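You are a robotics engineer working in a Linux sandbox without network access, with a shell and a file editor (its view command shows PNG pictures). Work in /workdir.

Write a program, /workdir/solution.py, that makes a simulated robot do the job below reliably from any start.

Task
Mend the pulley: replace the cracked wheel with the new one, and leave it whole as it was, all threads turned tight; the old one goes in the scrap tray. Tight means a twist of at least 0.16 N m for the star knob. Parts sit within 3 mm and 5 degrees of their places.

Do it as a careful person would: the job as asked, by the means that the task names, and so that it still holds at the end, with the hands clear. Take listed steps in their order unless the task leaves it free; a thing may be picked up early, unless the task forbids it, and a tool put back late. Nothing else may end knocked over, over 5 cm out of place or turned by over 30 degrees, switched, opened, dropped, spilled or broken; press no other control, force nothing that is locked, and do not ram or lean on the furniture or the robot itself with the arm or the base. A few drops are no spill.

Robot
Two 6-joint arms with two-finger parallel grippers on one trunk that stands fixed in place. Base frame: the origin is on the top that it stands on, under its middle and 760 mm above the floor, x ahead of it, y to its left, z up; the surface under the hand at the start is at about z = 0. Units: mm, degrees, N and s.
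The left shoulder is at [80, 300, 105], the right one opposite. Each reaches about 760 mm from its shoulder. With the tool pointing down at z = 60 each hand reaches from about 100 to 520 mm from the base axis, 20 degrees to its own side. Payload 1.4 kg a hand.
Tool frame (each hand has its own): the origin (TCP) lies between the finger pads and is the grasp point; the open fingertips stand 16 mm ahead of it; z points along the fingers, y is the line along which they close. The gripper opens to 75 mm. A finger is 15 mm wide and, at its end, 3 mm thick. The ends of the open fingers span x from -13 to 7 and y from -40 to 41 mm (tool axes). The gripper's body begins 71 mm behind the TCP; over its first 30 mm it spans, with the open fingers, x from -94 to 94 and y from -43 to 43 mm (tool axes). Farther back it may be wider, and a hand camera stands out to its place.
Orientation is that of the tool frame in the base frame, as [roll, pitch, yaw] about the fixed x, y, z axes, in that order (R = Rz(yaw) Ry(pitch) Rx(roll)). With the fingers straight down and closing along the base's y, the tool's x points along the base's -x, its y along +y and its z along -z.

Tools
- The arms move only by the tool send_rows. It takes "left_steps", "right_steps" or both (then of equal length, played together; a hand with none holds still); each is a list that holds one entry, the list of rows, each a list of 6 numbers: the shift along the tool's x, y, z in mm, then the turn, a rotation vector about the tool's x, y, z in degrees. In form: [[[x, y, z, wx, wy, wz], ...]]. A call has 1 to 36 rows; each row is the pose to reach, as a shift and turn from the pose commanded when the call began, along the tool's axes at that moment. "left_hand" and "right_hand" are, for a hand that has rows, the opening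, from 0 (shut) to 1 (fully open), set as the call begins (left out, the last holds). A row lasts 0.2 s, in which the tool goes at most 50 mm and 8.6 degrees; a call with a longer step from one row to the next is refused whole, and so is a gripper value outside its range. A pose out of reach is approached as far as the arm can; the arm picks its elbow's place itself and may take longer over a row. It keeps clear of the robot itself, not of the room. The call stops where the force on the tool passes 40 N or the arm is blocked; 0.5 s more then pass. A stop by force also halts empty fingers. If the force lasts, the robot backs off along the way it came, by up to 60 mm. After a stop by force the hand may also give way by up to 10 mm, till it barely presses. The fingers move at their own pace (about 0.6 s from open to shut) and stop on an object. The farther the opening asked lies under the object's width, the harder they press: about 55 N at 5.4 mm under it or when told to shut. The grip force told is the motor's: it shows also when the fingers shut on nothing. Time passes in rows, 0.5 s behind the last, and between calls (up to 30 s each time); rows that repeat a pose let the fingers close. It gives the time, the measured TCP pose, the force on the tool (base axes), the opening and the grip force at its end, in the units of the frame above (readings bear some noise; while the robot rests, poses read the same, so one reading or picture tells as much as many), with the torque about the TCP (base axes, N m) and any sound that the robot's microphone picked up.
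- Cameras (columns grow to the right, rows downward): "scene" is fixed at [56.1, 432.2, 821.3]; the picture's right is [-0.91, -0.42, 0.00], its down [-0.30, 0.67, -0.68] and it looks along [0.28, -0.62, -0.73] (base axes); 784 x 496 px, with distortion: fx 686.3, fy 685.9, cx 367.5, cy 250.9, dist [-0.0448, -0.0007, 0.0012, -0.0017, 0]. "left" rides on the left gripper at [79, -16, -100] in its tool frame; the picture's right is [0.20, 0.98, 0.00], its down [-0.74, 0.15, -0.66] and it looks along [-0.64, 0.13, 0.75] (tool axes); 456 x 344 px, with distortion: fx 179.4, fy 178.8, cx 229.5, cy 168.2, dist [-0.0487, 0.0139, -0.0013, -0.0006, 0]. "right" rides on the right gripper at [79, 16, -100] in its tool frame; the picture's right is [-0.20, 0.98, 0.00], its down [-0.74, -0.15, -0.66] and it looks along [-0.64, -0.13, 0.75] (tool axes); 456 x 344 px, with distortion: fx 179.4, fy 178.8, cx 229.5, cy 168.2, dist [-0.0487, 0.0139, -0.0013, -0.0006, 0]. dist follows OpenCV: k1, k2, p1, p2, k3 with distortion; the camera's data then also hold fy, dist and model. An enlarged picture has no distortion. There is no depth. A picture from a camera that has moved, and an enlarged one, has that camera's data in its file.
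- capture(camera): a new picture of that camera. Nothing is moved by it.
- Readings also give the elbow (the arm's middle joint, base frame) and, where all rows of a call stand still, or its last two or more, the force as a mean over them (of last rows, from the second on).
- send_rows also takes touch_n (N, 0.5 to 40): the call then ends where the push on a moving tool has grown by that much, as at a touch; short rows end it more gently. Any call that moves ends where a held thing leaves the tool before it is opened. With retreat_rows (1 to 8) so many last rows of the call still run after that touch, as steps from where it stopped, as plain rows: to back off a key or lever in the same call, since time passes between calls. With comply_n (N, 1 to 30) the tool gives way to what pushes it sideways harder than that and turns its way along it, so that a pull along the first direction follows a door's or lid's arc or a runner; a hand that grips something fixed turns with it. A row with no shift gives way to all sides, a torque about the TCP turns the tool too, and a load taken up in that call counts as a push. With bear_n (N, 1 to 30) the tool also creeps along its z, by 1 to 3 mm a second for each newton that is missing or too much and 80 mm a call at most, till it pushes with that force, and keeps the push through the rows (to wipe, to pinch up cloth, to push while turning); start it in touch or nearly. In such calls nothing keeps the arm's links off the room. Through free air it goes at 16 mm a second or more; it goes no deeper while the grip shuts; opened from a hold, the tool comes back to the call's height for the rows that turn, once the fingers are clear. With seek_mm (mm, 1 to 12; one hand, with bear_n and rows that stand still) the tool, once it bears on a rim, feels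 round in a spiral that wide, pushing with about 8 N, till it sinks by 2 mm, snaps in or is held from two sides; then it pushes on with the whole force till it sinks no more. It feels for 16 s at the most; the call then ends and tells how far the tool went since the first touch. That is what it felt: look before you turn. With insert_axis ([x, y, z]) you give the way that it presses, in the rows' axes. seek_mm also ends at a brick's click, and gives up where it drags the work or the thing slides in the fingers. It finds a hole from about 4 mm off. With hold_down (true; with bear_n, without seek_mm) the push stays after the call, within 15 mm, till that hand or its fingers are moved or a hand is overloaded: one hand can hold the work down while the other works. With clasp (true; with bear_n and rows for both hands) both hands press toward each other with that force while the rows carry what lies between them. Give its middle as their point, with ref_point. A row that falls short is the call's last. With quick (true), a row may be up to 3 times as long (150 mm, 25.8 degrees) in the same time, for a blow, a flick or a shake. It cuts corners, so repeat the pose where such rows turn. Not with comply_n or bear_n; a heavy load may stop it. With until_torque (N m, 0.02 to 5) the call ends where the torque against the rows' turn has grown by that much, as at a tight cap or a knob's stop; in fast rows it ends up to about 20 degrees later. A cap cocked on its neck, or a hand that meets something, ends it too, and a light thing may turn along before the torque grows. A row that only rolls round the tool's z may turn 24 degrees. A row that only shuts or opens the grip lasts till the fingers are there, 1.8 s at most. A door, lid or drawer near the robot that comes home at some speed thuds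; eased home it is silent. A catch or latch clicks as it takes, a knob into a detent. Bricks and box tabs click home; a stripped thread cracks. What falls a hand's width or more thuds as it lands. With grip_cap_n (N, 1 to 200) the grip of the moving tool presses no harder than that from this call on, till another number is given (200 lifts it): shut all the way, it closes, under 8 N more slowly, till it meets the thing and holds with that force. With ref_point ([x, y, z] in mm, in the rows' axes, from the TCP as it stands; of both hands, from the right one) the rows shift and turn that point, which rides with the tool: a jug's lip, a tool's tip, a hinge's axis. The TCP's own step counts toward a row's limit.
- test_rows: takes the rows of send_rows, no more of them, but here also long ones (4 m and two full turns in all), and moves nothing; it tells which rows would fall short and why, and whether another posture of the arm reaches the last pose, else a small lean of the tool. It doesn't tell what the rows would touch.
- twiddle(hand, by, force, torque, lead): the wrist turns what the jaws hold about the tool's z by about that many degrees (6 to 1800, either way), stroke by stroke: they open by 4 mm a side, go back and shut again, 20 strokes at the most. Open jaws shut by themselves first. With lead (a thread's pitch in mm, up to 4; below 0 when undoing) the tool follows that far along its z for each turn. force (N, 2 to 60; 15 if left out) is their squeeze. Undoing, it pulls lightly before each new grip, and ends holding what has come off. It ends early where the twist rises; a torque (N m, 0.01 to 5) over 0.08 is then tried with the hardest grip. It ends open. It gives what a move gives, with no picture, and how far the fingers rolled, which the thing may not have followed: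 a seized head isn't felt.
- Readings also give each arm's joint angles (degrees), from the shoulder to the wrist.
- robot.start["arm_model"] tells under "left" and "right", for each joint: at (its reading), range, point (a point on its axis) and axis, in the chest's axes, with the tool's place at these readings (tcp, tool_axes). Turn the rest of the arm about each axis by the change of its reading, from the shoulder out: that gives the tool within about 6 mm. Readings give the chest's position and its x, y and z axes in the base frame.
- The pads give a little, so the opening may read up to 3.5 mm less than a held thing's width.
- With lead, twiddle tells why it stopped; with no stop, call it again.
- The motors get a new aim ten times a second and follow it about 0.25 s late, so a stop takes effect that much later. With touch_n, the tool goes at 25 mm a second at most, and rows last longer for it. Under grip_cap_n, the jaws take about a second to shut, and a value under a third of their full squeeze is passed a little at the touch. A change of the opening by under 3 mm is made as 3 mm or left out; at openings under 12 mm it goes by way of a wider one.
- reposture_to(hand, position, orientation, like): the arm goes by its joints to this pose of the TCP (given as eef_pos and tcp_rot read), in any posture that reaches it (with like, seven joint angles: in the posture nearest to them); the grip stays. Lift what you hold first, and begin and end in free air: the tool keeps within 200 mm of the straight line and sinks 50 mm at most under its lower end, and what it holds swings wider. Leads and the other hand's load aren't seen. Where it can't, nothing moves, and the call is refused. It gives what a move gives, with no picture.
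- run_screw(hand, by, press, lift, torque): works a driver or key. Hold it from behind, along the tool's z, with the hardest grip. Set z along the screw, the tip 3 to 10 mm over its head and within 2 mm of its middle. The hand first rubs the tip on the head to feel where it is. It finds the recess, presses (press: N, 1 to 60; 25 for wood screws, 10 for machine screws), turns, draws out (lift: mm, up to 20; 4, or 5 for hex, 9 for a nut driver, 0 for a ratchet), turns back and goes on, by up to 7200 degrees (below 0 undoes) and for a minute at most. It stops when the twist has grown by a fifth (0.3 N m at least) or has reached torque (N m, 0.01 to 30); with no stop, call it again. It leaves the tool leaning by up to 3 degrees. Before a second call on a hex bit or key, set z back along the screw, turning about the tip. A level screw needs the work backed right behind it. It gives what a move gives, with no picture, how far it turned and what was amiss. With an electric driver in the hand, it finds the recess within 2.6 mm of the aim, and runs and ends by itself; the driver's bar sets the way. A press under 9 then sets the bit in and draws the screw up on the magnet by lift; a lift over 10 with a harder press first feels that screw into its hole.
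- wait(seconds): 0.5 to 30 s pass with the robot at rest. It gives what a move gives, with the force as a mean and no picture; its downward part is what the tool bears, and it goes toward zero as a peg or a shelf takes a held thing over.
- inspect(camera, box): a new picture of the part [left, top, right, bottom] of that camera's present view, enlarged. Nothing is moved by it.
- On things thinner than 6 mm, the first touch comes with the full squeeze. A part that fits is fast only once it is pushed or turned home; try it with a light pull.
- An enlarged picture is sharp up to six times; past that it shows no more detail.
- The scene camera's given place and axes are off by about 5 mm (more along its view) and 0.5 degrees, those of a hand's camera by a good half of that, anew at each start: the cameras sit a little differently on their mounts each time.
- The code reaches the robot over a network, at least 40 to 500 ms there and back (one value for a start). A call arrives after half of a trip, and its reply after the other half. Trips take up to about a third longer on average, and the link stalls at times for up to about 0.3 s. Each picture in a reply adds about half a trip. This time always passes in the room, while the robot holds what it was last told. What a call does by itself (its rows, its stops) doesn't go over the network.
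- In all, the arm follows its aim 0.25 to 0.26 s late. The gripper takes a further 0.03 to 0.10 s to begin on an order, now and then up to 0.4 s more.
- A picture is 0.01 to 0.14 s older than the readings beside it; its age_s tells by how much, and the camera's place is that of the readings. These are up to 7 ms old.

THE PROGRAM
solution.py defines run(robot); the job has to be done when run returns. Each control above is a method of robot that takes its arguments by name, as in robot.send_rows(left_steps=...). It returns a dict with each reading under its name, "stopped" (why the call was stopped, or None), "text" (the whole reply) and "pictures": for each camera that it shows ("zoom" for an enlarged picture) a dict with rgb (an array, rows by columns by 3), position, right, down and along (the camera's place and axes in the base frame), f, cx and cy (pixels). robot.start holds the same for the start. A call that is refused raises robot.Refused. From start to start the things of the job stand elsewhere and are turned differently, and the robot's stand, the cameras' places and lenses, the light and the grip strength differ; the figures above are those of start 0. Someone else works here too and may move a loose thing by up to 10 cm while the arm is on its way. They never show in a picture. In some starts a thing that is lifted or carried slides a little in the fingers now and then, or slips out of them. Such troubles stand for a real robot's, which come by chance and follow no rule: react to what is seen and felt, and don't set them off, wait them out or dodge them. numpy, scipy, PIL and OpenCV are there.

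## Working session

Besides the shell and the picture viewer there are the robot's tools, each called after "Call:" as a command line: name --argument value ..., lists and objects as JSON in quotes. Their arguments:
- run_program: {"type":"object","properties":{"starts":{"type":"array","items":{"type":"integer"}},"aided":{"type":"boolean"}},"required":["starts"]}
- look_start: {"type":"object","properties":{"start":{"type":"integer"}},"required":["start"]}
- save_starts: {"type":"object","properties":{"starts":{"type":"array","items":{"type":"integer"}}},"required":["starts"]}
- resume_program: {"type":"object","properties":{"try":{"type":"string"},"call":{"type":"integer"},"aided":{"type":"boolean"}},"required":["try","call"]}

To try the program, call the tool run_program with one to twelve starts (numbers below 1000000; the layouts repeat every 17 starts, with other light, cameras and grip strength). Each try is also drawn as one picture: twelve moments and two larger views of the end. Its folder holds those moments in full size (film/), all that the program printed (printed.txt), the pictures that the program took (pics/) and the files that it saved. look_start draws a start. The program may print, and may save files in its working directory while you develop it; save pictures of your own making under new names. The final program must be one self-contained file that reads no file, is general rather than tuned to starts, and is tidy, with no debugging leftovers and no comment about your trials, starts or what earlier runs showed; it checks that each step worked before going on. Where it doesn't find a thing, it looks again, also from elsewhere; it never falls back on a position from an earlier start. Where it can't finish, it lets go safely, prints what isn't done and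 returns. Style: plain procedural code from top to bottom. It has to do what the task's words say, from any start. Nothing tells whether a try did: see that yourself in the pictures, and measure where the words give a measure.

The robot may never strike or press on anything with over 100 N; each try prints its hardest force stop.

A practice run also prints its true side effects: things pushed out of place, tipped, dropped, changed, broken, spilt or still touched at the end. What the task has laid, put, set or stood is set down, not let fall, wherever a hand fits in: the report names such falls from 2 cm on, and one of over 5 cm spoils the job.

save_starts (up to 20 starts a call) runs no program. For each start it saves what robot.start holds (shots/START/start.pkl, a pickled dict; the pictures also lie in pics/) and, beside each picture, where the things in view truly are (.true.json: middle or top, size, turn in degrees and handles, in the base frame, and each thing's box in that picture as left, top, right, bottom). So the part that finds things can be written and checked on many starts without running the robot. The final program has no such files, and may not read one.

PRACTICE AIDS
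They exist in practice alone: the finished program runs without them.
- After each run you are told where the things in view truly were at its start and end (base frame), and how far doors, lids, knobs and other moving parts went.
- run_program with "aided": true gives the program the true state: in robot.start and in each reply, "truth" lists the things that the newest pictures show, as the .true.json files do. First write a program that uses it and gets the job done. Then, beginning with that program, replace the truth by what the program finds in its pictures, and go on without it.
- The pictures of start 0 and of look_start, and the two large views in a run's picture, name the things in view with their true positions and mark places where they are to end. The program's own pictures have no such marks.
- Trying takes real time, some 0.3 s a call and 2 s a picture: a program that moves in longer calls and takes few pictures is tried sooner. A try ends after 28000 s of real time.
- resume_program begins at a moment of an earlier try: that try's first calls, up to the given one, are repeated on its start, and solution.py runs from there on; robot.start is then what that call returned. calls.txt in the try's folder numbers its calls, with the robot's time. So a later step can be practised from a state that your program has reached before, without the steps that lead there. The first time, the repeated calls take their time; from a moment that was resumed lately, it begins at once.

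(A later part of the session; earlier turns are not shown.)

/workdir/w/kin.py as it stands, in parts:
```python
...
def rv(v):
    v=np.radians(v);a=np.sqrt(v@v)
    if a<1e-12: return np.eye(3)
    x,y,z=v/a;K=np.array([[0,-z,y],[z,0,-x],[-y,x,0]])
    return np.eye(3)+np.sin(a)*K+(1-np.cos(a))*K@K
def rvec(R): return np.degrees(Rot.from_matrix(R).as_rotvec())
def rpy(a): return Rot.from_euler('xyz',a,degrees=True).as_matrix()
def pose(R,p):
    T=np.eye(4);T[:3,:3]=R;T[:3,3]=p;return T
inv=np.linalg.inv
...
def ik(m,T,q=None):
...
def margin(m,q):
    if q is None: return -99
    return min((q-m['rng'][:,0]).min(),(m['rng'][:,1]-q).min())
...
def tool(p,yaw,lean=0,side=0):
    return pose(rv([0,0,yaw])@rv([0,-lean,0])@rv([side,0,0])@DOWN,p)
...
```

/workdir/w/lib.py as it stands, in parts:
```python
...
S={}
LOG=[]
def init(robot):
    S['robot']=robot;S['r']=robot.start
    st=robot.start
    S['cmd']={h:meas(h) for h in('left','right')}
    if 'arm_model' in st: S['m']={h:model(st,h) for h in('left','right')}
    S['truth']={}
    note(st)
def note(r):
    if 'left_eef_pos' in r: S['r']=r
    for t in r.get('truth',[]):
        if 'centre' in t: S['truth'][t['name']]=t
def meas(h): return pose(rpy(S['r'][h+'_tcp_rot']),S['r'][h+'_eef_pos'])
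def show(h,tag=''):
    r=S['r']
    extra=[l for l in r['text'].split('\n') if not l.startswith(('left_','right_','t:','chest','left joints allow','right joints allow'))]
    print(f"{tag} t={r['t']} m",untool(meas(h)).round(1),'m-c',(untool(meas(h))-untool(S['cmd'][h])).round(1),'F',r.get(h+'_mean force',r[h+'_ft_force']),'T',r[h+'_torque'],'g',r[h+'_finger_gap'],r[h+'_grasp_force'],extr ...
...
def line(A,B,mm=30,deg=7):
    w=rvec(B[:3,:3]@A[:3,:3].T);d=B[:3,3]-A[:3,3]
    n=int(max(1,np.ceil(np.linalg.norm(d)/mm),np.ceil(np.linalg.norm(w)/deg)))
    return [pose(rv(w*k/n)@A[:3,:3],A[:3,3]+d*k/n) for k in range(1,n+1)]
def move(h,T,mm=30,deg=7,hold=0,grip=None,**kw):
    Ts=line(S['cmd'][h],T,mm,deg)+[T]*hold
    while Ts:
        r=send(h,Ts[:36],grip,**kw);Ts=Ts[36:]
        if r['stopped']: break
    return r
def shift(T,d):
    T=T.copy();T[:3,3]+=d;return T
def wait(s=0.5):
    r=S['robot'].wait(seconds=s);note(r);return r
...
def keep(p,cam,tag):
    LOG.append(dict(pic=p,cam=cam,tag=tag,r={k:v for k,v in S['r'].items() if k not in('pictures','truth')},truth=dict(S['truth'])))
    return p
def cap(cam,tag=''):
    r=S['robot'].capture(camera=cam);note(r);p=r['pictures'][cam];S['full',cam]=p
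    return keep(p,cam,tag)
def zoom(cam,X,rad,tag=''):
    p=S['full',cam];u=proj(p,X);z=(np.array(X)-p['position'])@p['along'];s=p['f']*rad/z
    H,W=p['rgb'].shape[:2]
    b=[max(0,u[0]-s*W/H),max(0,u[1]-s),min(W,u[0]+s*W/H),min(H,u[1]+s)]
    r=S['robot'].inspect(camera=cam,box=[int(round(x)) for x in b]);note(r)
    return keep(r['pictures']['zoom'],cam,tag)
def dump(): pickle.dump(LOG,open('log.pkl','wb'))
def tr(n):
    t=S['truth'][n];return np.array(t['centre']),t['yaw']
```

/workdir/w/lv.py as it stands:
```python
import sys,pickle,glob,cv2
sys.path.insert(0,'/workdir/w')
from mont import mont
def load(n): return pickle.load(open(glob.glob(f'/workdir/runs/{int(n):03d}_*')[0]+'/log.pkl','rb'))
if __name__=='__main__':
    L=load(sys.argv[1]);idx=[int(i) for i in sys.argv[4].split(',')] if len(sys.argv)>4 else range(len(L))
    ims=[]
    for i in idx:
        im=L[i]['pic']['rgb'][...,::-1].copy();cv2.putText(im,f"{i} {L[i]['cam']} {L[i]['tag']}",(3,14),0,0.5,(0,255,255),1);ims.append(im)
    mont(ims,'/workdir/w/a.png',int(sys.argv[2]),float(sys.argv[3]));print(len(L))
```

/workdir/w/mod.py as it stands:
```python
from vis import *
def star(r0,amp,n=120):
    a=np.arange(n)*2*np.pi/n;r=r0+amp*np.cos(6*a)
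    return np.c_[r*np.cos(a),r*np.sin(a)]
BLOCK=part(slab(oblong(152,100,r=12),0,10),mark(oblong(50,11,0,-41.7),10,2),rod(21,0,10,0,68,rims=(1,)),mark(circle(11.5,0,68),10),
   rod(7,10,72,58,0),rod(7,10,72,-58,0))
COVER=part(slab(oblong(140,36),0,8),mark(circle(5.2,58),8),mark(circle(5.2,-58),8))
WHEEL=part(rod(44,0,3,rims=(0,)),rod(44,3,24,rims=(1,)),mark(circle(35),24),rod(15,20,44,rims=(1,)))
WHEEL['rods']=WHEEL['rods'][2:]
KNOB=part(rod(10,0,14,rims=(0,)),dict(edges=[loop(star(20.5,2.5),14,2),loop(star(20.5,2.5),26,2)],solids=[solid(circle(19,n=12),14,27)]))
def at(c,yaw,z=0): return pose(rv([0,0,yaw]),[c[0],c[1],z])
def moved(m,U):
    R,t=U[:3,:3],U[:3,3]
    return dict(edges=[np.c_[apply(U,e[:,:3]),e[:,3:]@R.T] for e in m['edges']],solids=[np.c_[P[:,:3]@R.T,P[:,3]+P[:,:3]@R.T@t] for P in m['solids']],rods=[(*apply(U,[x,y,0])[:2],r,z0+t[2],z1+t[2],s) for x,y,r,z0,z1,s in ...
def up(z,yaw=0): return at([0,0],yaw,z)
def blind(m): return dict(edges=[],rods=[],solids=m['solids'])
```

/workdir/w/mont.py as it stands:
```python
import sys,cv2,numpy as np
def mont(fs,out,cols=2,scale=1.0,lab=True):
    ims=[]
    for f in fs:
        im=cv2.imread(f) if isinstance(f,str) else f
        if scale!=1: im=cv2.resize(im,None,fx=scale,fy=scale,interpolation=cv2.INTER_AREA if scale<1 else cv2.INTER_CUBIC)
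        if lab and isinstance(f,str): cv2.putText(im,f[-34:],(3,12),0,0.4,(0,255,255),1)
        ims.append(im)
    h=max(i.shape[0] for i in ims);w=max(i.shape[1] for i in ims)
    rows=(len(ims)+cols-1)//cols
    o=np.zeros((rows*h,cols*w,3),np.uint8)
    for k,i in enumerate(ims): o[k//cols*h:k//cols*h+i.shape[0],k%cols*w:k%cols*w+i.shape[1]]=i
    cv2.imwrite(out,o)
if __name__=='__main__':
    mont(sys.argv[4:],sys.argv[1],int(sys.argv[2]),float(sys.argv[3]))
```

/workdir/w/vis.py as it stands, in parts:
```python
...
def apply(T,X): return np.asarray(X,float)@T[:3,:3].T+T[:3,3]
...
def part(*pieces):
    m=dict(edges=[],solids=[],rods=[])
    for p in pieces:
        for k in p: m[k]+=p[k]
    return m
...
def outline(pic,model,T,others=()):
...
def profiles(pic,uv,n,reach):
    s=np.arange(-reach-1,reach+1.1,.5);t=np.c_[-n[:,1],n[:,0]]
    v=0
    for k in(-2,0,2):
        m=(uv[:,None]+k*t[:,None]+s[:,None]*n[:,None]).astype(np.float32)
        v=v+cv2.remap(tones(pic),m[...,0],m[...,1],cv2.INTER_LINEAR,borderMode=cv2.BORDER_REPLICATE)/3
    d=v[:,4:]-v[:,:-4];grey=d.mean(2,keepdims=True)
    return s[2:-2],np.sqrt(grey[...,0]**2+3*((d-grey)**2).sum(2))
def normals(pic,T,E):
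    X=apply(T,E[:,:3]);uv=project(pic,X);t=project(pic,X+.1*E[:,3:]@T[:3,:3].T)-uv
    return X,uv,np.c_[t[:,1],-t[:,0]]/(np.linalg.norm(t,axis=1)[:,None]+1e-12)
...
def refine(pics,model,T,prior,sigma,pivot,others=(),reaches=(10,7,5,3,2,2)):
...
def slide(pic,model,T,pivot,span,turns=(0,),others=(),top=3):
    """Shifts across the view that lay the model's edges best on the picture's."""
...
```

View /workdir/w/a.png

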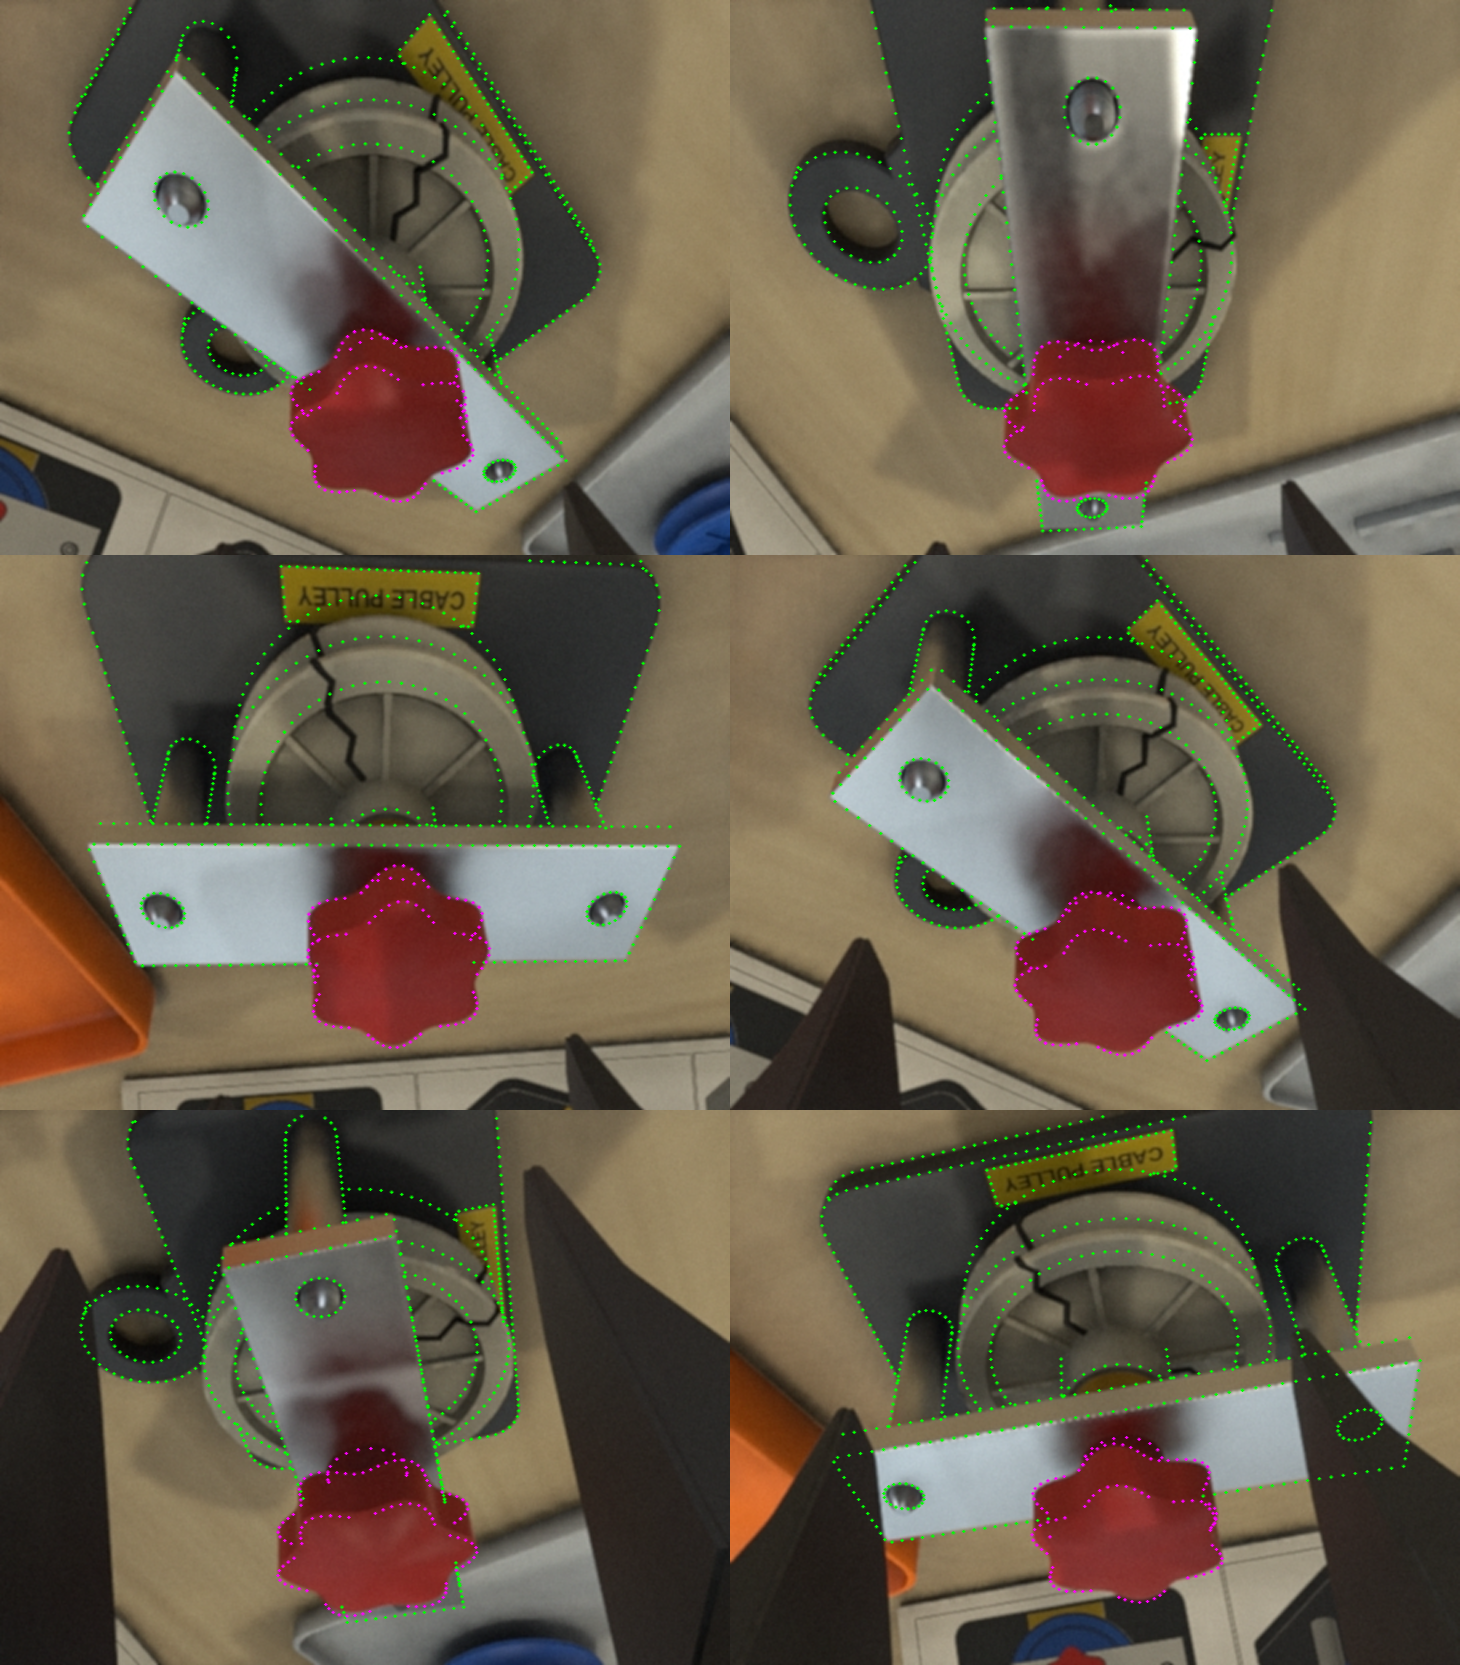

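```bash
cd /workdir; cat >> w/lib.py <<'E'
from mod import *
WHOLE=part(BLOCK,moved(COVER,up(72)),blind(moved(WHEEL,up(16))),blind(moved(KNOB,up(81))))
def hand_cam(h):
    s=S['robot'].start['pictures'][h];return s
def snap(cam,X,rad,tag=''):
    if cam=='scene' and ('full',cam) in S: pass
    else: cap(cam,tag)
    return zoom(cam,X,rad,tag)
def locate(h,M,T0,rad=85,piv=(0,0,40),tag='loc',span=22,others=()):
    piv=np.array(piv,float)
    p=snap(h,apply(T0,piv),rad,tag)
    res=[refine([p],M,U,T0,[10,10,10,4,4,4],piv,others,reaches=(14,10,10,7,5,3,2,2)) for U in slide(p,M,T0,piv,span,(-4,0,4),others,top=4)]
    T,q,H=max(res,key=lambda r:r[1]);LOG[-1]['T']=T
    print(tag,'fit',round(q,2),'d',apply(T,piv)-apply(T0,piv),rvec(T[:3,:3]@T0[:3,:3].T))
    return T
def settle(h,T,n=3,tol=.6,**kw):
    for k in range(n):
        M=meas(h);e=np.r_[T[:3,3]-M[:3,3],rvec(T[:3,:3]@M[:3,:3].T)]
        if np.linalg.norm(e[:3])<tol and np.abs(e[3:]).max()<.5: break
        C=S['cmd'][h];move(h,pose(rv(e[3:]*.8)@C[:3,:3],C[:3,3]+e[:3]*.8),hold=2,**kw)
def truths(*names):
    print('   truth',[(n,S['truth'][n]['centre'],S['truth'][n]['yaw'],S['truth'][n]['tilt']) for n in names if n in S['truth']])
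def twiddle(h,**kw):
    r=S['robot'].twiddle(hand=h,**kw);note(r);S['cmd'][h]=meas(h);return r
E
cat > solution.py <<'E'
import sys,os
sys.path.insert(0,'/workdir/w')
from lib import *
def run(robot):
    init(robot)
    c,yaw=tr('star knob');h='right';B0=at(c,yaw)
    move('left',tool([c[0]+20,c[1]+190,100],-90,20))
    move(h,tool([330,-250,150],30,15));show(h)
    move(h,B0@tool([0,0,150],135,10),hold=4);show(h)
    B=locate(h,WHOLE,B0)
    G=B@tool([0,0,102],120,0)
    move(h,shift(G,[0,0,25]),hold=2);settle(h,shift(G,[0,0,25]));B=locate(h,WHOLE,B)
    G=B@tool([0,0,102],120,0)
    move(h,G,mm=8,hold=2);settle(h,G);show(h,'at knob')
    snap('left',[c[0],c[1],100],60,'side');snap(h,[c[0],c[1],100],50,'own')
    for k in range(8):
        r=twiddle(h,by=-360,lead=-1.5,force=25);show(h,'tw')
        snap('left',[c[0],c[1],100],40,'side');truths('star knob','pulley block')
        if r[h+'_finger_gap']<42 and r[h+'_grasp_force']>5: break
    dump()
E
```

```text
(no output)
```

Call:
run_program --starts '[0]' --aided true

```text
start 0: the program ran to its end; ended at 346 s after 40 calls; force stops 0; side effects: pulley knob is still touched; picture: runs/004_start0/film.png
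truly, at the start (base frame, mm): pulley block middle [299.0, -78.0, 48.0], turned -93.0 degrees; new wheel middle [399.0, 146.0, 26.0], turned -100.0 degrees; pulley cover middle [280.0, -77.0, 76.0], turned -93.0 degrees; star knob middle [280.0, -77.0, 95.0], turned -93.0 degrees; cracked wheel middle [280.0, -77.0, 38.0], turned -93.0 degrees; scrap tray top [378.0, -293.0, 4.0], turned -102.0 degrees; scrap tray middle [378.0, -293.0, 17.0], turned -102.0 degrees; tee shirt middle [486.0, 410.0, 22.0], its own corners (two of the hem, then the upper outer ends) [[741.0, 296.0, 3.0], [740.0, 459.0, 9.0], [396.0, 505.0, 35.0], [385.0, 303.0, 46.0]], the middle of its top edge [265.0, 414.0, 8.0], 34% lying open; left pulley parts tray middle [325.0, 158.0, 8.0], turned -100.0 degrees; table box left latch middle [287.0, -477.0, 119.0], turned to 148.0 degrees (shut 0.0, open 150.0); cable pulley leaflet middle [659.0, -129.0, 133.0], turned -91.0 degrees; shorts middle [489.0, 609.0, 10.0], its own corners (two of the hem, then the upper outer ends) [[227.0, 706.0, 2.0], [277.0, 475.0, 2.0], [742.0, 538.0, 14.0], [687.0, 736.0, 2.0]], the middle of its top edge [722.0, 620.0, 6.0], 49% lying open; storage box middle [290.0, -650.0, 80.0], turned -89.0 degrees; table box carry handle middle [537.0, -640.0, 18.0], turned to -0.0 degrees (shut 0.0, open 92.0); box lid middle [550.0, -640.0, 7.0], turned -92.0 degrees; sports vest middle [470.0, 707.0, 37.0], its own corners (two of the hem, then the upper outer ends) [[264.0, 747.0, 2.0], [693.0, 684.0, 9.0], [563.0, 715.0, 41.0], [338.0, 748.0, 40.0]], the middle of its top edge [446.0, 721.0, 72.0], 30% lying open
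truly, at the end (base frame, mm): pulley block middle [307.0, -80.0, 48.0], turned -88.0 degrees; new wheel middle [399.0, 146.0, 26.0], turned -100.0 degrees; pulley cover middle [288.0, -81.0, 76.0], turned -88.0 degrees; star knob middle [288.0, -81.0, 104.0], turned 62.0 degrees; cracked wheel middle [288.0, -81.0, 38.0], turned -88.0 degrees; left pulley parts tray middle [325.0, 158.0, 8.0], turned -100.0 degrees; scrap tray middle [378.0, -293.0, 17.0], turned -102.0 degrees; cable pulley leaflet middle [659.0, -129.0, 133.0], turned -91.0 degrees; tee shirt middle [486.0, 410.0, 22.0], its own corners (two of the hem, then the upper outer ends) [[741.0, 296.0, 3.0], [740.0, 459.0, 9.0], [396.0, 505.0, 35.0], [385.0, 303.0, 46.0]], the middle of its top edge [265.0, 414.0, 8.0], 34% lying open; table box left latch middle [287.0, -477.0, 119.0], turned to 148.0 degrees (shut 0.0, open 150.0)
truly, parts that move: table box left latch turns from 0 (shut) to 150 (open) degrees: 148 at the start, 148 to 148 on the way, 148 at the end; table box carry handle turns from 0 (shut) to 92 (open) degrees: -0 at the start, -0 to -0 on the way, -0 at the end
48.8   28.6   13.7    0.3] m-c [-4.8 -2.5 -1.2 -1.4 -1.3  0.3] F [1.5, -0.2, 1.3] T [-0.04, 0.02, -0.04] g 75.0 0.1 
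 t=8.0 m [279.8 -77.  148.5  42.4  10.4   0.5] m-c [-0.2  0.  -1.5  0.4  0.4  0.5] F [-1.81, -1.22, -1.11] T [0.03, -0.02, 0.02] g 75.0 0.1 
loc fit 0.77 d [ 4.64 13.76  8.58] [ 2.51 -2.2  -1.14]
loc fit 0.76 d [-0.51 -1.32 -2.37] [-0.29  0.14  0.02]
at knob t=20.9 m [281.9 -66.8 107.6  25.9   2.8   1.1] m-c [-0.6  0.2 -0.8 -0.5 -0.3 -0.1] F [-0.49, -0.09, -0.64] T [-0.02, -0.01, 0.0] g 75.0 0.0 
tw t=71.4 m [280.1 -70.  112.6  21.7   3.2   1.5] m-c [0. 0. 0. 0. 0. 0.] F [0.17, 0.55, 0.4] T [-0.01, -0.01, 0.01] g 64.3 0.0 ['fingers rolled: -360.0', 'strokes: 5']
   truth [('star knob', [281.0, -78.0, 96.0], -98.0, 0), ('pulley block', [300.0, -79.0, 48.0], -94.0, 0)]
tw t=113.8 m [280.7 -69.4 116.7  12.2   2.5   1.1] m-c [0. 0. 0. 0. 0. 0.] F [0.43, 0.27, 0.32] T [0.02, 0.02, 0.0] g 64.1 0.1 ['fingers rolled: -360.0', 'strokes: 4']
   truth [('star knob', [281.0, -78.0, 97.0], -110.0, 0), ('pulley block', [300.0, -79.0, 48.0], -94.0, 0)]
tw t=154.6 m [280.5 -68.7 120.5   2.8   1.9   0.8] m-c [0. 0. 0. 0. 0. 0.] F [0.34, 0.16, 0.14] T [-0.02, 0.0, 0.05] g 64.0 0.0 ['fingers rolled: -360.0', 'strokes: 4']
   truth [('star knob', [281.0, -77.0, 99.0], -121.0, 0), ('pulley block', [300.0, -79.0, 48.0], -94.0, 0)]
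tw t=194.7 m [283.1 -70.5 124.7  -4.4   1.3   0.4] m-c [0. 0. 0. 0. 0. 0.] F [-0.7, -0.93, -0.54] T [0.01, 0.04, 0.02] g 63.7 0.2 ['fingers rolled: -360.0', 'strokes: 4']
   truth [('star knob', [282.0, -78.0, 100.0], -130.0, 0), ('pulley block', [302.0, -79.0, 48.0], -92.0, 0)]
tw t=234.5 m [283.  -71.1 127.5 -11.1   0.4  -0.7] m-c [0. 0. 0. 0. 0. 0.] F [1.66, 1.18, 0.89] T [0.0, 0.03, 0.02] g 63.6 0.0 ['fingers rolled: -360.0', 'strokes: 4']
   truth [('star knob', [284.0, -79.0, 102.0], -138.0, 0), ('pulley block', [304.0, -79.0, 48.0], -91.0, 0)]
tw t=288.1 m [289.1 -73.6 131.6 -14.3   0.6  -1.5] m-c [0. 0. 0. 0. 0. 0.] F [-1.66, -1.25, -1.19] T [0.02, -0.01, 0.03] g 63.0 0.1 ['fingers rolled: -360.0', 'strokes: 6']
   truth [('star knob', [288.0, -81.0, 103.0], -145.0, 0), ('pulley block', [307.0, -80.0, 48.0], -88.0, 0)]
tw t=345.6 m [297.5 -63.9 137.  -43.    0.9   0.6] m-c [0. 0. 0. 0. 0. 0.] F [-0.85, -1.24, 0.25] T [0.05, 0.02, 0.01] g 0.0 28.5 ['fingers rolled: -220.0', 'strokes: 4', 'stopped: the grip shut on nothing']
   truth [('star knob', [288.0, -81.0, 104.0], 62.0, 0), ('pulley block', [307.0, -80.0, 48.0], -88.0, 0)]
```

```bash
cd /workdir; python3 w/lv.py 4 3 1 4,5,7,9,15,21
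```

```text
22
```

View /workdir/w/a.png

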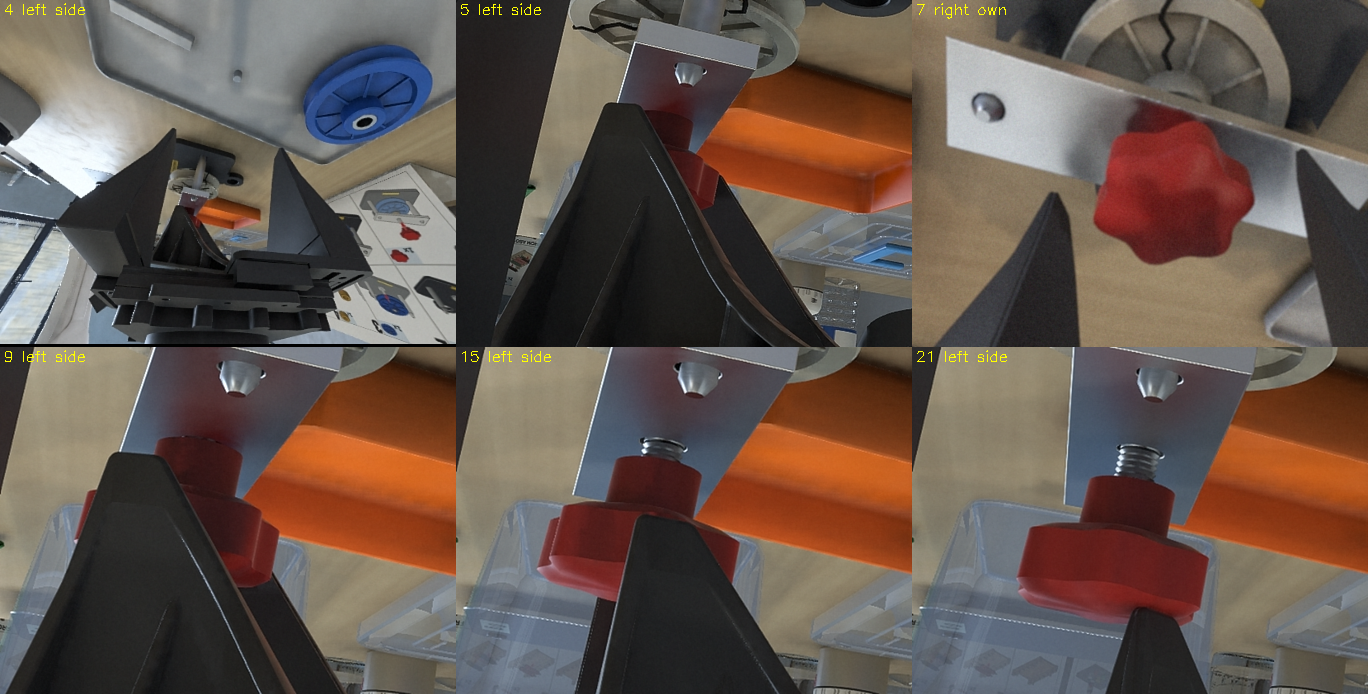

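```bash
cd /workdir; cat >> w/lib.py <<'E'
def cam_pose(p): return pose(Rot.from_matrix(np.c_[p['right'],p['down'],p['along']]).as_matrix(),p['position'])
def mount(h):
    s=1 if h=='right' else -1
    if ('mount',h) not in S:
        st=S['robot'].start
        S['mount',h]=inv(pose(rpy(st[h+'_tcp_rot']),st[h+'_eef_pos']))@cam_pose(st['pictures'][h])
    return S['mount',h]
def snap(cam,X,rad,tag=''):
    p=dict(S['robot'].start['pictures'][cam])
    if cam!='scene':
        C=meas(cam)@mount(cam);p.update(position=C[:3,3],right=C[:3,0],down=C[:3,1],along=C[:3,2])
    S['full',cam]=p
    return zoom(cam,X,rad,tag)
E
cat > solution.py <<'E'
import sys,os
sys.path.insert(0,'/workdir/w')
from lib import *
def run(robot):
    init(robot);pickle.dump(robot.start,open('start.pkl','wb'))
    c,yaw=tr('star knob');B0=at(c,yaw);rng=np.random.default_rng(1)
    for h in('right','left'):
        m=S['m'][h];d=c-m['pt'][0];az=np.degrees(np.arctan2(d[1],d[0]));home=meas(h)
        move(h,tool(shift(home,[-40,0,40])[:3,3],0,20))
        n=0
        for k in range(200):
            ry=rng.uniform(-90,90);lean=rng.uniform(-5,30);back=rng.uniform(10,90);z=rng.uniform(150,200);side=rng.uniform(-10,10)
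            T=tool(np.r_[c[:2],z]+rv([0,0,az+ry])@[-back,rng.uniform(-25,25),0],az+ry,lean,side)
            if min(margin(m,ik(m,U)) for U in line(S['cmd'][h],T,40,20))<3: continue
            move(h,T,hold=3);wait(.5)
            snap(h,[c[0],c[1],35],95,'cal');n+=1
            if n==16: break
        move(h,tool(shift(home,[-40,0,40])[:3,3],0,20))
    dump()
E
```

```text
(no output)
```

Call:
run_program --starts '[0,3,6]' --aided true

```text
start 0: the program ran to its end; ended at 153 s after 100 calls; force stops 0; side effects: none; picture: runs/005_start0/film.png
truly, at the start (base frame, mm): pulley block middle [299.0, -78.0, 48.0], turned -93.0 degrees; new wheel middle [399.0, 146.0, 26.0], turned -100.0 degrees; pulley cover middle [280.0, -77.0, 76.0], turned -93.0 degrees; star knob middle [280.0, -77.0, 95.0], turned -93.0 degrees; cracked wheel middle [280.0, -77.0, 38.0], turned -93.0 degrees; scrap tray top [378.0, -293.0, 4.0], turned -102.0 degrees; scrap tray middle [378.0, -293.0, 17.0], turned -102.0 degrees; tee shirt middle [486.0, 410.0, 22.0], its own corners (two of the hem, then the upper outer ends) [[741.0, 296.0, 3.0], [740.0, 459.0, 9.0], [396.0, 505.0, 35.0], [385.0, 303.0, 46.0]], the middle of its top edge [265.0, 414.0, 8.0], 34% lying open; left pulley parts tray middle [325.0, 158.0, 8.0], turned -100.0 degrees; table box left latch middle [287.0, -477.0, 119.0], turned to 148.0 degrees (shut 0.0, open 150.0); cable pulley leaflet middle [659.0, -129.0, 133.0], turned -91.0 degrees; shorts middle [489.0, 609.0, 10.0], its own corners (two of the hem, then the upper outer ends) [[227.0, 706.0, 2.0], [277.0, 475.0, 2.0], [742.0, 538.0, 14.0], [687.0, 736.0, 2.0]], the middle of its top edge [722.0, 620.0, 6.0],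 49% lying open; storage box middle [290.0, -650.0, 80.0], turned -89.0 degrees; table box carry handle middle [537.0, -640.0, 18.0], turned to -0.0 degrees (shut 0.0, open 92.0); box lid middle [550.0, -640.0, 7.0], turned -92.0 degrees; sports vest middle [470.0, 707.0, 37.0], its own corners (two of the hem, then the upper outer ends) [[264.0, 747.0, 2.0], [693.0, 684.0, 9.0], [563.0, 715.0, 41.0], [338.0, 748.0, 40.0]], the middle of its top edge [446.0, 721.0, 72.0], 30% lying open
truly, at the end (base frame, mm): pulley block middle [299.0, -78.0, 48.0], turned -93.0 degrees; new wheel middle [399.0, 146.0, 26.0], turned -100.0 degrees; brass spacer middle [280.0, -77.0, 66.0], turned -93.0 degrees; pulley cover middle [280.0, -77.0, 76.0], turned -93.0 degrees; star knob middle [280.0, -77.0, 95.0], turned -93.0 degrees; cracked wheel middle [280.0, -77.0, 38.0], turned -93.0 degrees; scrap tray top [378.0, -293.0, 4.0], turned -102.0 degrees; scrap tray middle [378.0, -293.0, 17.0], turned -102.0 degrees; table box left latch middle [287.0, -477.0, 119.0], turned to 148.0 degrees (shut 0.0, open 150.0); left pulley parts tray middle [325.0, 158.0, 8.0], turned -100.0 degrees; tee shirt middle [486.0, 410.0, 22.0], its own corners (two of the hem, then the upper outer ends) [[741.0, 296.0, 3.0], [740.0, 459.0, 9.0], [396.0, 505.0, 35.0], [385.0, 303.0, 46.0]], the middle of its top edge [265.0, 414.0, 8.0], 34% lying open; cable pulley leaflet middle [659.0, -129.0, 133.0], turned -91.0 degrees; storage box middle [290.0, -650.0, 80.0], turned -89.0 degrees; shorts middle [489.0, 609.0, 10.0], its own corners (two of the hem, then the upper outer ends) [[227.0, 706.0, 2.0], [277.0, 475.0, 2.0], [742.0, 538.0, 14.0], [687.0, 736.0, 2.0]], the middle of its top edge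 [722.0, 620.0, 6.0], 49% lying open; table box carry handle middle [537.0, -640.0, 18.0], turned to -0.0 degrees (shut 0.0, open 92.0); box lid middle [550.0, -640.0, 7.0], turned -92.0 degrees
truly, parts that move: table box left latch turns from 0 (shut) to 150 (open) degrees: 148 at the start, 148 to 148 on the way, 148 at the end; table box carry handle turns from 0 (shut) to 92 (open) degrees: -0 at the start, -0 to -0 on the way, -0 at the end

start 3: the program ran to its end; ended at 159 s after 100 calls; force stops 0; side effects: none; picture: runs/005_start3/film.png
truly, at the start (base frame, mm): pulley block middle [306.0, 21.0, 48.0], turned -76.0 degrees; new wheel middle [353.0, 231.0, 26.0], turned -91.0 degrees; pulley cover middle [287.0, 16.0, 76.0], turned -76.0 degrees; star knob middle [287.0, 16.0, 95.0], turned -76.0 degrees; cracked wheel middle [287.0, 16.0, 38.0], turned -76.0 degrees; scrap tray top [272.0, -201.0, 4.0], turned -87.0 degrees; table box left latch middle [237.0, -377.0, 119.0], turned to 148.0 degrees (shut 0.0, open 150.0); left pulley parts tray middle [278.0, 232.0, 8.0], turned -91.0 degrees; scrap tray middle [272.0, -201.0, 17.0], turned -87.0 degrees; tee shirt middle [436.0, 510.0, 22.0], its own corners (two of the hem, then the upper outer ends) [[691.0, 396.0, 3.0], [690.0, 559.0, 9.0], [346.0, 605.0, 35.0], [335.0, 403.0, 46.0]], the middle of its top edge [215.0, 514.0, 8.0], 34% lying open; table box carry handle middle [487.0, -540.0, 18.0], turned to -0.0 degrees (shut 0.0, open 92.0); box lid middle [500.0, -540.0, 7.0], turned -92.0 degrees; storage box middle [240.0, -550.0, 80.0], turned -89.0 degrees; cable pulley leaflet middle [583.0, 41.0, 133.0], turned -80.0 degrees; shorts middle [439.0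, 709.0, 10.0], its own corners (two of the hem, then the upper outer ends) [[177.0, 806.0, 2.0], [227.0, 575.0, 2.0], [692.0, 638.0, 14.0], [637.0, 836.0, 2.0]], the middle of its top edge [672.0, 720.0, 6.0], 49% lying open
truly, at the end (base frame, mm): pulley block middle [306.0, 21.0, 48.0], turned -76.0 degrees; new wheel middle [353.0, 231.0, 26.0], turned -91.0 degrees; brass spacer middle [287.0, 16.0, 66.0], turned -76.0 degrees; pulley cover middle [287.0, 16.0, 76.0], turned -76.0 degrees; star knob middle [287.0, 16.0, 95.0], turned -76.0 degrees; cracked wheel middle [287.0, 16.0, 38.0], turned -76.0 degrees; scrap tray top [272.0, -201.0, 4.0], turned -87.0 degrees; table box left latch middle [237.0, -377.0, 119.0], turned to 148.0 degrees (shut 0.0, open 150.0); left pulley parts tray middle [278.0, 232.0, 8.0], turned -91.0 degrees; scrap tray middle [272.0, -201.0, 17.0], turned -87.0 degrees; tee shirt middle [436.0, 510.0, 22.0], its own corners (two of the hem, then the upper outer ends) [[691.0, 396.0, 3.0], [690.0, 559.0, 9.0], [346.0, 605.0, 35.0], [335.0, 403.0, 46.0]], the middle of its top edge [215.0, 514.0, 8.0], 34% lying open; storage box middle [240.0, -550.0, 80.0], turned -89.0 degrees; table box carry handle middle [487.0, -540.0, 18.0], turned to -0.0 degrees (shut 0.0, open 92.0); box lid middle [500.0, -540.0, 7.0], turned -92.0 degrees; cable pulley leaflet middle [583.0, 41.0, 133.0], turned -80.0 degrees; green t-shirt middle [13.0, -530.0, 30.0], its own corners (two of the hem, then the upper outer ends) [[-64.0, -509.0, 2.0], [2.0, -559.0, 5.0], [1.0, -616.0, 1.0], [-42.0, -441.0, 1.0]], the middle of its top edge [112.0, -555.0, 9.0], 18% lying open
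truly, parts that move: table box left latch turns from 0 (shut) to 150 (open) degrees: 148 at the start, 148 to 148 on the way, 148 at the end; table box carry handle turns from 0 (shut) to 92 (open) degrees: -0 at the start, -0 to -0 on the way, -0 at the end; table box right latch turns from 0 (shut) to 150 (open) degrees: 148 at the start, 148 to 148 on the way, 148 at the end

start 6: the program ran to its end; ended at 148 s after 100 calls; force stops 0; side effects: none; picture: runs/005_start6/film.png
truly, at the start (base frame, mm): pulley block middle [247.0, -2.0, 48.0], turned -118.0 degrees; new wheel middle [396.0, 235.0, 26.0], turned -84.0 degrees; pulley cover middle [230.0, 7.0, 76.0], turned -118.0 degrees; star knob middle [230.0, 7.0, 95.0], turned -118.0 degrees; cracked wheel middle [230.0, 7.0, 38.0], turned -118.0 degrees; scrap tray top [319.0, -229.0, 4.0], turned -98.0 degrees; table box left latch middle [287.0, -377.0, 119.0], turned to 148.0 degrees (shut 0.0, open 150.0); left pulley parts tray middle [321.0, 227.0, 8.0], turned -84.0 degrees; scrap tray middle [319.0, -229.0, 17.0], turned -98.0 degrees; tee shirt middle [486.0, 510.0, 22.0], its own corners (two of the hem, then the upper outer ends) [[741.0, 396.0, 3.0], [740.0, 559.0, 9.0], [396.0, 605.0, 35.0], [385.0, 403.0, 46.0]], the middle of its top edge [265.0, 514.0, 8.0], 34% lying open; storage box middle [290.0, -550.0, 80.0], turned -89.0 degrees; table box carry handle middle [537.0, -540.0, 18.0], turned to -0.0 degrees (shut 0.0, open 92.0); box lid middle [550.0, -540.0, 7.0], turned -92.0 degrees; cable pulley leaflet middle [665.0, -14.0, 133.0], turned -85.0 degrees; green t-shirt middle [63.0, -530.0, 30.0], its own corners (two of the hem, then the upper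 outer ends) [[-14.0, -509.0, 2.0], [52.0, -559.0, 5.0], [51.0, -616.0, 1.0], [8.0, -441.0, 1.0]], the middle of its top edge [162.0, -555.0, 9.0], 18% lying open; shorts middle [489.0, 709.0, 10.0], its own corners (two of the hem, then the upper outer ends) [[227.0, 806.0, 2.0], [277.0, 575.0, 2.0], [742.0, 638.0, 14.0], [687.0, 836.0, 2.0]], the middle of its top edge [722.0, 720.0, 6.0], 49% lying open
truly, at the end (base frame, mm): pulley block middle [247.0, -2.0, 48.0], turned -118.0 degrees; new wheel middle [396.0, 235.0, 26.0], turned -84.0 degrees; brass spacer middle [230.0, 7.0, 66.0], turned -118.0 degrees; pulley cover middle [230.0, 7.0, 76.0], turned -118.0 degrees; star knob middle [230.0, 7.0, 95.0], turned -118.0 degrees; cracked wheel middle [230.0, 7.0, 38.0], turned -118.0 degrees; scrap tray top [319.0, -229.0, 4.0], turned -98.0 degrees; table box left latch middle [287.0, -377.0, 119.0], turned to 148.0 degrees (shut 0.0, open 150.0); left pulley parts tray middle [321.0, 227.0, 8.0], turned -84.0 degrees; scrap tray middle [319.0, -229.0, 17.0], turned -98.0 degrees; storage box middle [290.0, -550.0, 80.0], turned -89.0 degrees; tee shirt middle [486.0, 510.0, 22.0], its own corners (two of the hem, then the upper outer ends) [[741.0, 396.0, 3.0], [740.0, 559.0, 9.0], [396.0, 605.0, 35.0], [385.0, 403.0, 46.0]], the middle of its top edge [265.0, 514.0, 8.0], 34% lying open; table box carry handle middle [537.0, -540.0, 18.0], turned to -0.0 degrees (shut 0.0, open 92.0); box lid middle [550.0, -540.0, 7.0], turned -92.0 degrees; green t-shirt middle [63.0, -530.0, 30.0], its own corners (two of the hem, then the upper outer ends) [[-14.0, -509.0, 2.0], [52.0, -559.0, 5.0], [51.0, -616.0, 1.0], [8.0, -441.0, 1.0]], the middle of its top edge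 [162.0, -555.0, 9.0], 18% lying open; cable pulley leaflet middle [665.0, -14.0, 133.0], turned -85.0 degrees
truly, parts that move: table box left latch turns from 0 (shut) to 150 (open) degrees: 148 at the start, 148 to 148 on the way, 148 at the end; table box carry handle turns from 0 (shut) to 92 (open) degrees: -0 at the start, -0 to -0 on the way, -0 at the end; table box right latch turns from 0 (shut) to 150 (open) degrees: 148 at the start, 148 to 148 on the way, 148 at the end
```

```bash
cd /workdir; cat > w/dims.py <<'E'
from mod import *
def dims(views,M,fixed=(),reach=4,names=None):
    """views: (pic,T,others). per edge loop: outward offset, dz; per rod: radius"""
    groups=[dict(edges=[e],rods=[],solids=M['solids']) for e in M['edges']]+[dict(edges=[np.zeros((0,6))],rods=[r],solids=M['solids']) for r in M['rods']]
    K=2*len(groups);data=[]
    for pic,T,others in views:
        rows=[]
        for gi,g in enumerate(groups):
            E=outline(pic,g,T,others)
            if len(E)<2: continue
            X,uv,n=normals(pic,T,E);s,gr=profiles(pic,uv,n,reach)
            peak=(gr[:,1:-1]>=gr[:,:-2])&(gr[:,1:-1]>gr[:,2:])&(gr[:,1:-1]>.035)
            at=s[1:-1]+.25*(gr[:,:-2]-gr[:,2:])/np.minimum(gr[:,:-2]-2*gr[:,1:-1]+gr[:,2:],-1e-9)
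            r=X-pic['position'];z=(r@pic['along'])[:,None];a=n[:,:1]*pic['right']+n[:,1:]*pic['down']
            G=pic['f']/z*(a-(a*r).sum(1)[:,None]/z*pic['along']);A=np.c_[G,np.radians(np.cross(X-T[:3,3],G))]
            B=np.zeros((len(E),K))
            if g['rods']: o=np.c_[E[:,:2]-g['rods'][0][:2],0*E[:,0]];o/=np.linalg.norm(o,axis=1)[:,None]
            else: o=np.c_[E[:,4],-E[:,3],0*E[:,0]];B[:,2*gi+1]=G@T[:3,2]
            B[:,2*gi]=(G*(o@T[:3,:3].T)).sum(1)
            rows.append((A,B,at*peak,peak*np.minimum(gr[:,1:-1],.3)/.3,np.full(len(E),gi)))
        data.append([np.concatenate(x) for x in zip(*rows)]+[np.zeros(6)])
    y=np.zeros(K);P=np.ones(K)/4
    for f in fixed: P[2*f[0]+f[1]]=1e7
    for spread in [reach*.6,reach*.4,1.2,1,.8,.7,.7,.7]:
        H=np.diag(P);b=-P*y;keep=[];cnt=np.zeros((len(groups),2))
        for A,B,at,st,gid,x in data:
            d=at-(A@x+B@y)[:,None];p=st*np.exp(-.5*(d/spread)**2);k=np.arange(len(p)),p.argmax(1);w=p[k]/(p[k]+.15);e=d[k]
            np.add.at(cnt,gid,np.c_[np.ones(len(w)),(p[k]>.08)])
            AA=np.linalg.inv(A.T@(A*w[:,None])+1e-3*np.eye(6));AB=A.T@(B*w[:,None]);Ae=A.T@(w*e)
            H+=B.T@(B*w[:,None])-AB.T@AA@AB;b+=B.T@(w*e)-AB.T@AA@Ae;keep.append((AA,AB,Ae))
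        dy=np.linalg.solve(H,b);y+=dy
        for D,(AA,AB,Ae) in zip(data,keep): D[5]+=AA@(Ae-AB@dy)
    sd=np.sqrt(np.diag(np.linalg.inv(H)))
    for gi,g in enumerate(groups):
        if g['rods']: desc='rod '+str(np.round(g['rods'][0][:5],1))
        else:
            e=g['edges'][0];desc=f"loop x{e[:,0].min():.1f}..{e[:,0].max():.1f} y{e[:,1].min():.1f}..{e[:,1].max():.1f} z{e[0,2]:.1f}"
        print(gi,desc,f'off {y[2*gi]:.2f}+-{sd[2*gi]:.2f} dz {y[2*gi+1]:.2f}+-{sd[2*gi+1]:.2f} n {cnt[gi,0]:.0f} hit {cnt[gi,1]/max(1,cnt[gi,0]):.2f}')
E
cat > w/lv.py <<'E'
import sys,pickle,glob,cv2
sys.path.insert(0,'/workdir/w')
from mont import mont
def rdir(n):
    n=str(n).split(':');return glob.glob(f'/workdir/runs/{int(n[0]):03d}_'+('start'+n[1] if len(n)>1 else '*'))[0]
def load(n,f='log.pkl'): return pickle.load(open(rdir(n)+'/'+f,'rb'))
if __name__=='__main__':
    L=load(sys.argv[1]);idx=[int(i) for i in sys.argv[4].split(',')] if len(sys.argv)>4 else range(len(L))
    ims=[]
    for i in idx:
        im=L[i]['pic']['rgb'][...,::-1].copy();cv2.putText(im,f"{i} {L[i]['cam']} {L[i]['tag']}",(3,14),0,0.5,(0,255,255),1);ims.append(im)
    mont(ims,'/workdir/w/a.png',int(sys.argv[2]),float(sys.argv[3]));print(len(L))
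E
sed -i 's/^WHEEL=.*/WHEEL=part(rod(44,6,9,rims=(0,)),rod(44,9,27,rims=(1,)),mark(circle(35),27),rod(15,22,44,rims=(1,)))/' w/mod.py
cat > w/t3.py <<'E'
import sys,time,pickle;sys.path.insert(0,'/workdir/w')
from dims import *
from lv import load
from mont import mont
np.set_printoptions(precision=2,suppress=True,linewidth=200)
M=part(BLOCK,moved(COVER,up(72)),moved(WHEEL,up(16)),blind(moved(KNOB,up(81))))
views=[];out={}
for s in (0,3,6):
  L=load(f'5:{s}');t=L[0]['truth']['star knob'];T0=at(t['centre'],t['yaw']);qs=[];out[s]=[]
  for l in L:
    p=l['pic'];piv=np.array([0,0,50.])
    res=[refine([p],M,U,T0,[10,10,10,4,4,4],piv,reaches=(14,10,10,7,5,3,2,2)) for U in slide(p,M,T0,piv,28,(-4,0,4),top=4)]
    T,q,H=max(res,key=lambda r:r[1]);qs.append(q)
    out[s].append((l['cam'],{k:v for k,v in p.items() if k not in('rgb','tone')},l['r'],T,q,H,T0))
    if q>.5: views.append((p,T,()))
  print(np.array(qs))
pickle.dump(out,open('w/cal.pkl','wb'))
dims(views,M,fixed=[(12-3,0),(12-3,1),(1,0)])
E
python3 w/t3.py
```

```text
[0.67 0.64 0.76 0.69 0.65 0.7  0.68 0.62 0.61 0.65 0.67 0.74 0.64 0.69 0.7  0.68 0.79 0.63 0.82 0.74 0.8  0.84 0.82 0.76 0.81 0.83 0.82 0.82 0.8  0.75 0.82 0.85]
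[0.78 0.81 0.69 0.77 0.74 0.81 0.76 0.83 0.82 0.8  0.86 0.74 0.83 0.82 0.82 0.82 0.82 0.84 0.68 0.8  0.74 0.67 0.66 0.84 0.83 0.85 0.76 0.75 0.86 0.69 0.81 0.81]
[0.73 0.81 0.74 0.81 0.75 0.75 0.77 0.78 0.65 0.76 0.69 0.79 0.7  0.8  0.7  0.77 0.79 0.75 0.82 0.78 0.85 0.78 0.79 0.76 0.8  0.79 0.72 0.73 0.74 0.8  0.84 0.77]
0 loop x-76.0..76.0 y-50.0..50.0 z0.0 off -0.06+-0.02 dz 1.87+-0.07 n 4674 hit 0.97
1 loop x-76.0..76.0 y-50.0..50.0 z10.0 off -0.00+-0.00 dz 0.95+-0.04 n 9598 hit 0.89
2 loop x-25.0..25.0 y-47.2..-36.2 z10.0 off 0.29+-0.01 dz 0.97+-0.04 n 3129 hit 0.98
3 loop x-21.0..20.9 y47.0..89.0 z10.0 off 0.25+-0.02 dz 0.67+-0.05 n 2360 hit 0.78
4 loop x-11.4..11.4 y56.6..79.4 z10.0 off -0.57+-0.02 dz 1.52+-0.06 n 1354 hit 0.84
5 loop x51.1..64.9 y-6.9..6.9 z10.0 off -0.55+-0.04 dz 1.01+-0.13 n 674 hit 0.75
6 loop x51.1..64.9 y-6.9..6.9 z72.0 off 0.00+-2.00 dz 0.00+-2.00 n 0 hit 0.00
7 loop x-64.9..-51.1 y-6.9..6.9 z10.0 off -0.49+-0.04 dz 1.27+-0.11 n 670 hit 0.93
8 loop x-64.9..-51.1 y-6.9..6.9 z72.0 off 0.00+-2.00 dz 0.00+-2.00 n 0 hit 0.00
9 loop x-70.0..70.0 y-18.0..18.0 z72.0 off 0.00+-0.00 dz -0.00+-0.00 n 5304 hit 0.89
10 loop x-70.0..70.0 y-18.0..18.0 z80.0 off -0.07+-0.01 dz -0.42+-0.02 n 9618 hit 0.90
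11 loop x52.9..63.1 y-5.1..5.1 z80.0 off -0.30+-0.01 dz -0.13+-0.03 n 1879 hit 0.90
12 loop x-63.1..-52.9 y-5.1..5.1 z80.0 off -0.30+-0.01 dz -0.14+-0.03 n 1878 hit 0.92
13 loop x-44.0..44.0 y-44.0..44.0 z22.0 off -0.27+-0.02 dz 1.60+-0.08 n 3091 hit 0.53
14 loop x-44.0..44.0 y-44.0..44.0 z43.0 off 0.23+-0.01 dz 3.13+-0.03 n 5033 hit 0.90
15 loop x-35.0..34.9 y-35.0..35.0 z43.0 off -0.83+-0.01 dz 1.04+-0.04 n 3550 hit 0.86
16 loop x-15.0..14.9 y-15.0..15.0 z60.0 off -0.54+-0.08 dz 0.45+-0.14 n 480 hit 0.83
17 rod [ 0 68 21  0 10] off 0.66+-0.05 dz 0.00+-2.00 n 191 hit 0.96
18 rod [58  0  7 10 72] off -0.50+-0.02 dz 0.00+-2.00 n 1590 hit 0.85
19 rod [-58   0   7  10  72] off -0.52+-0.02 dz 0.00+-2.00 n 1583 hit 0.89
20 rod [ 0.  0. 15. 38. 60.] off 0.11+-0.03 dz 0.00+-2.00 n 347 hit 0.96
```

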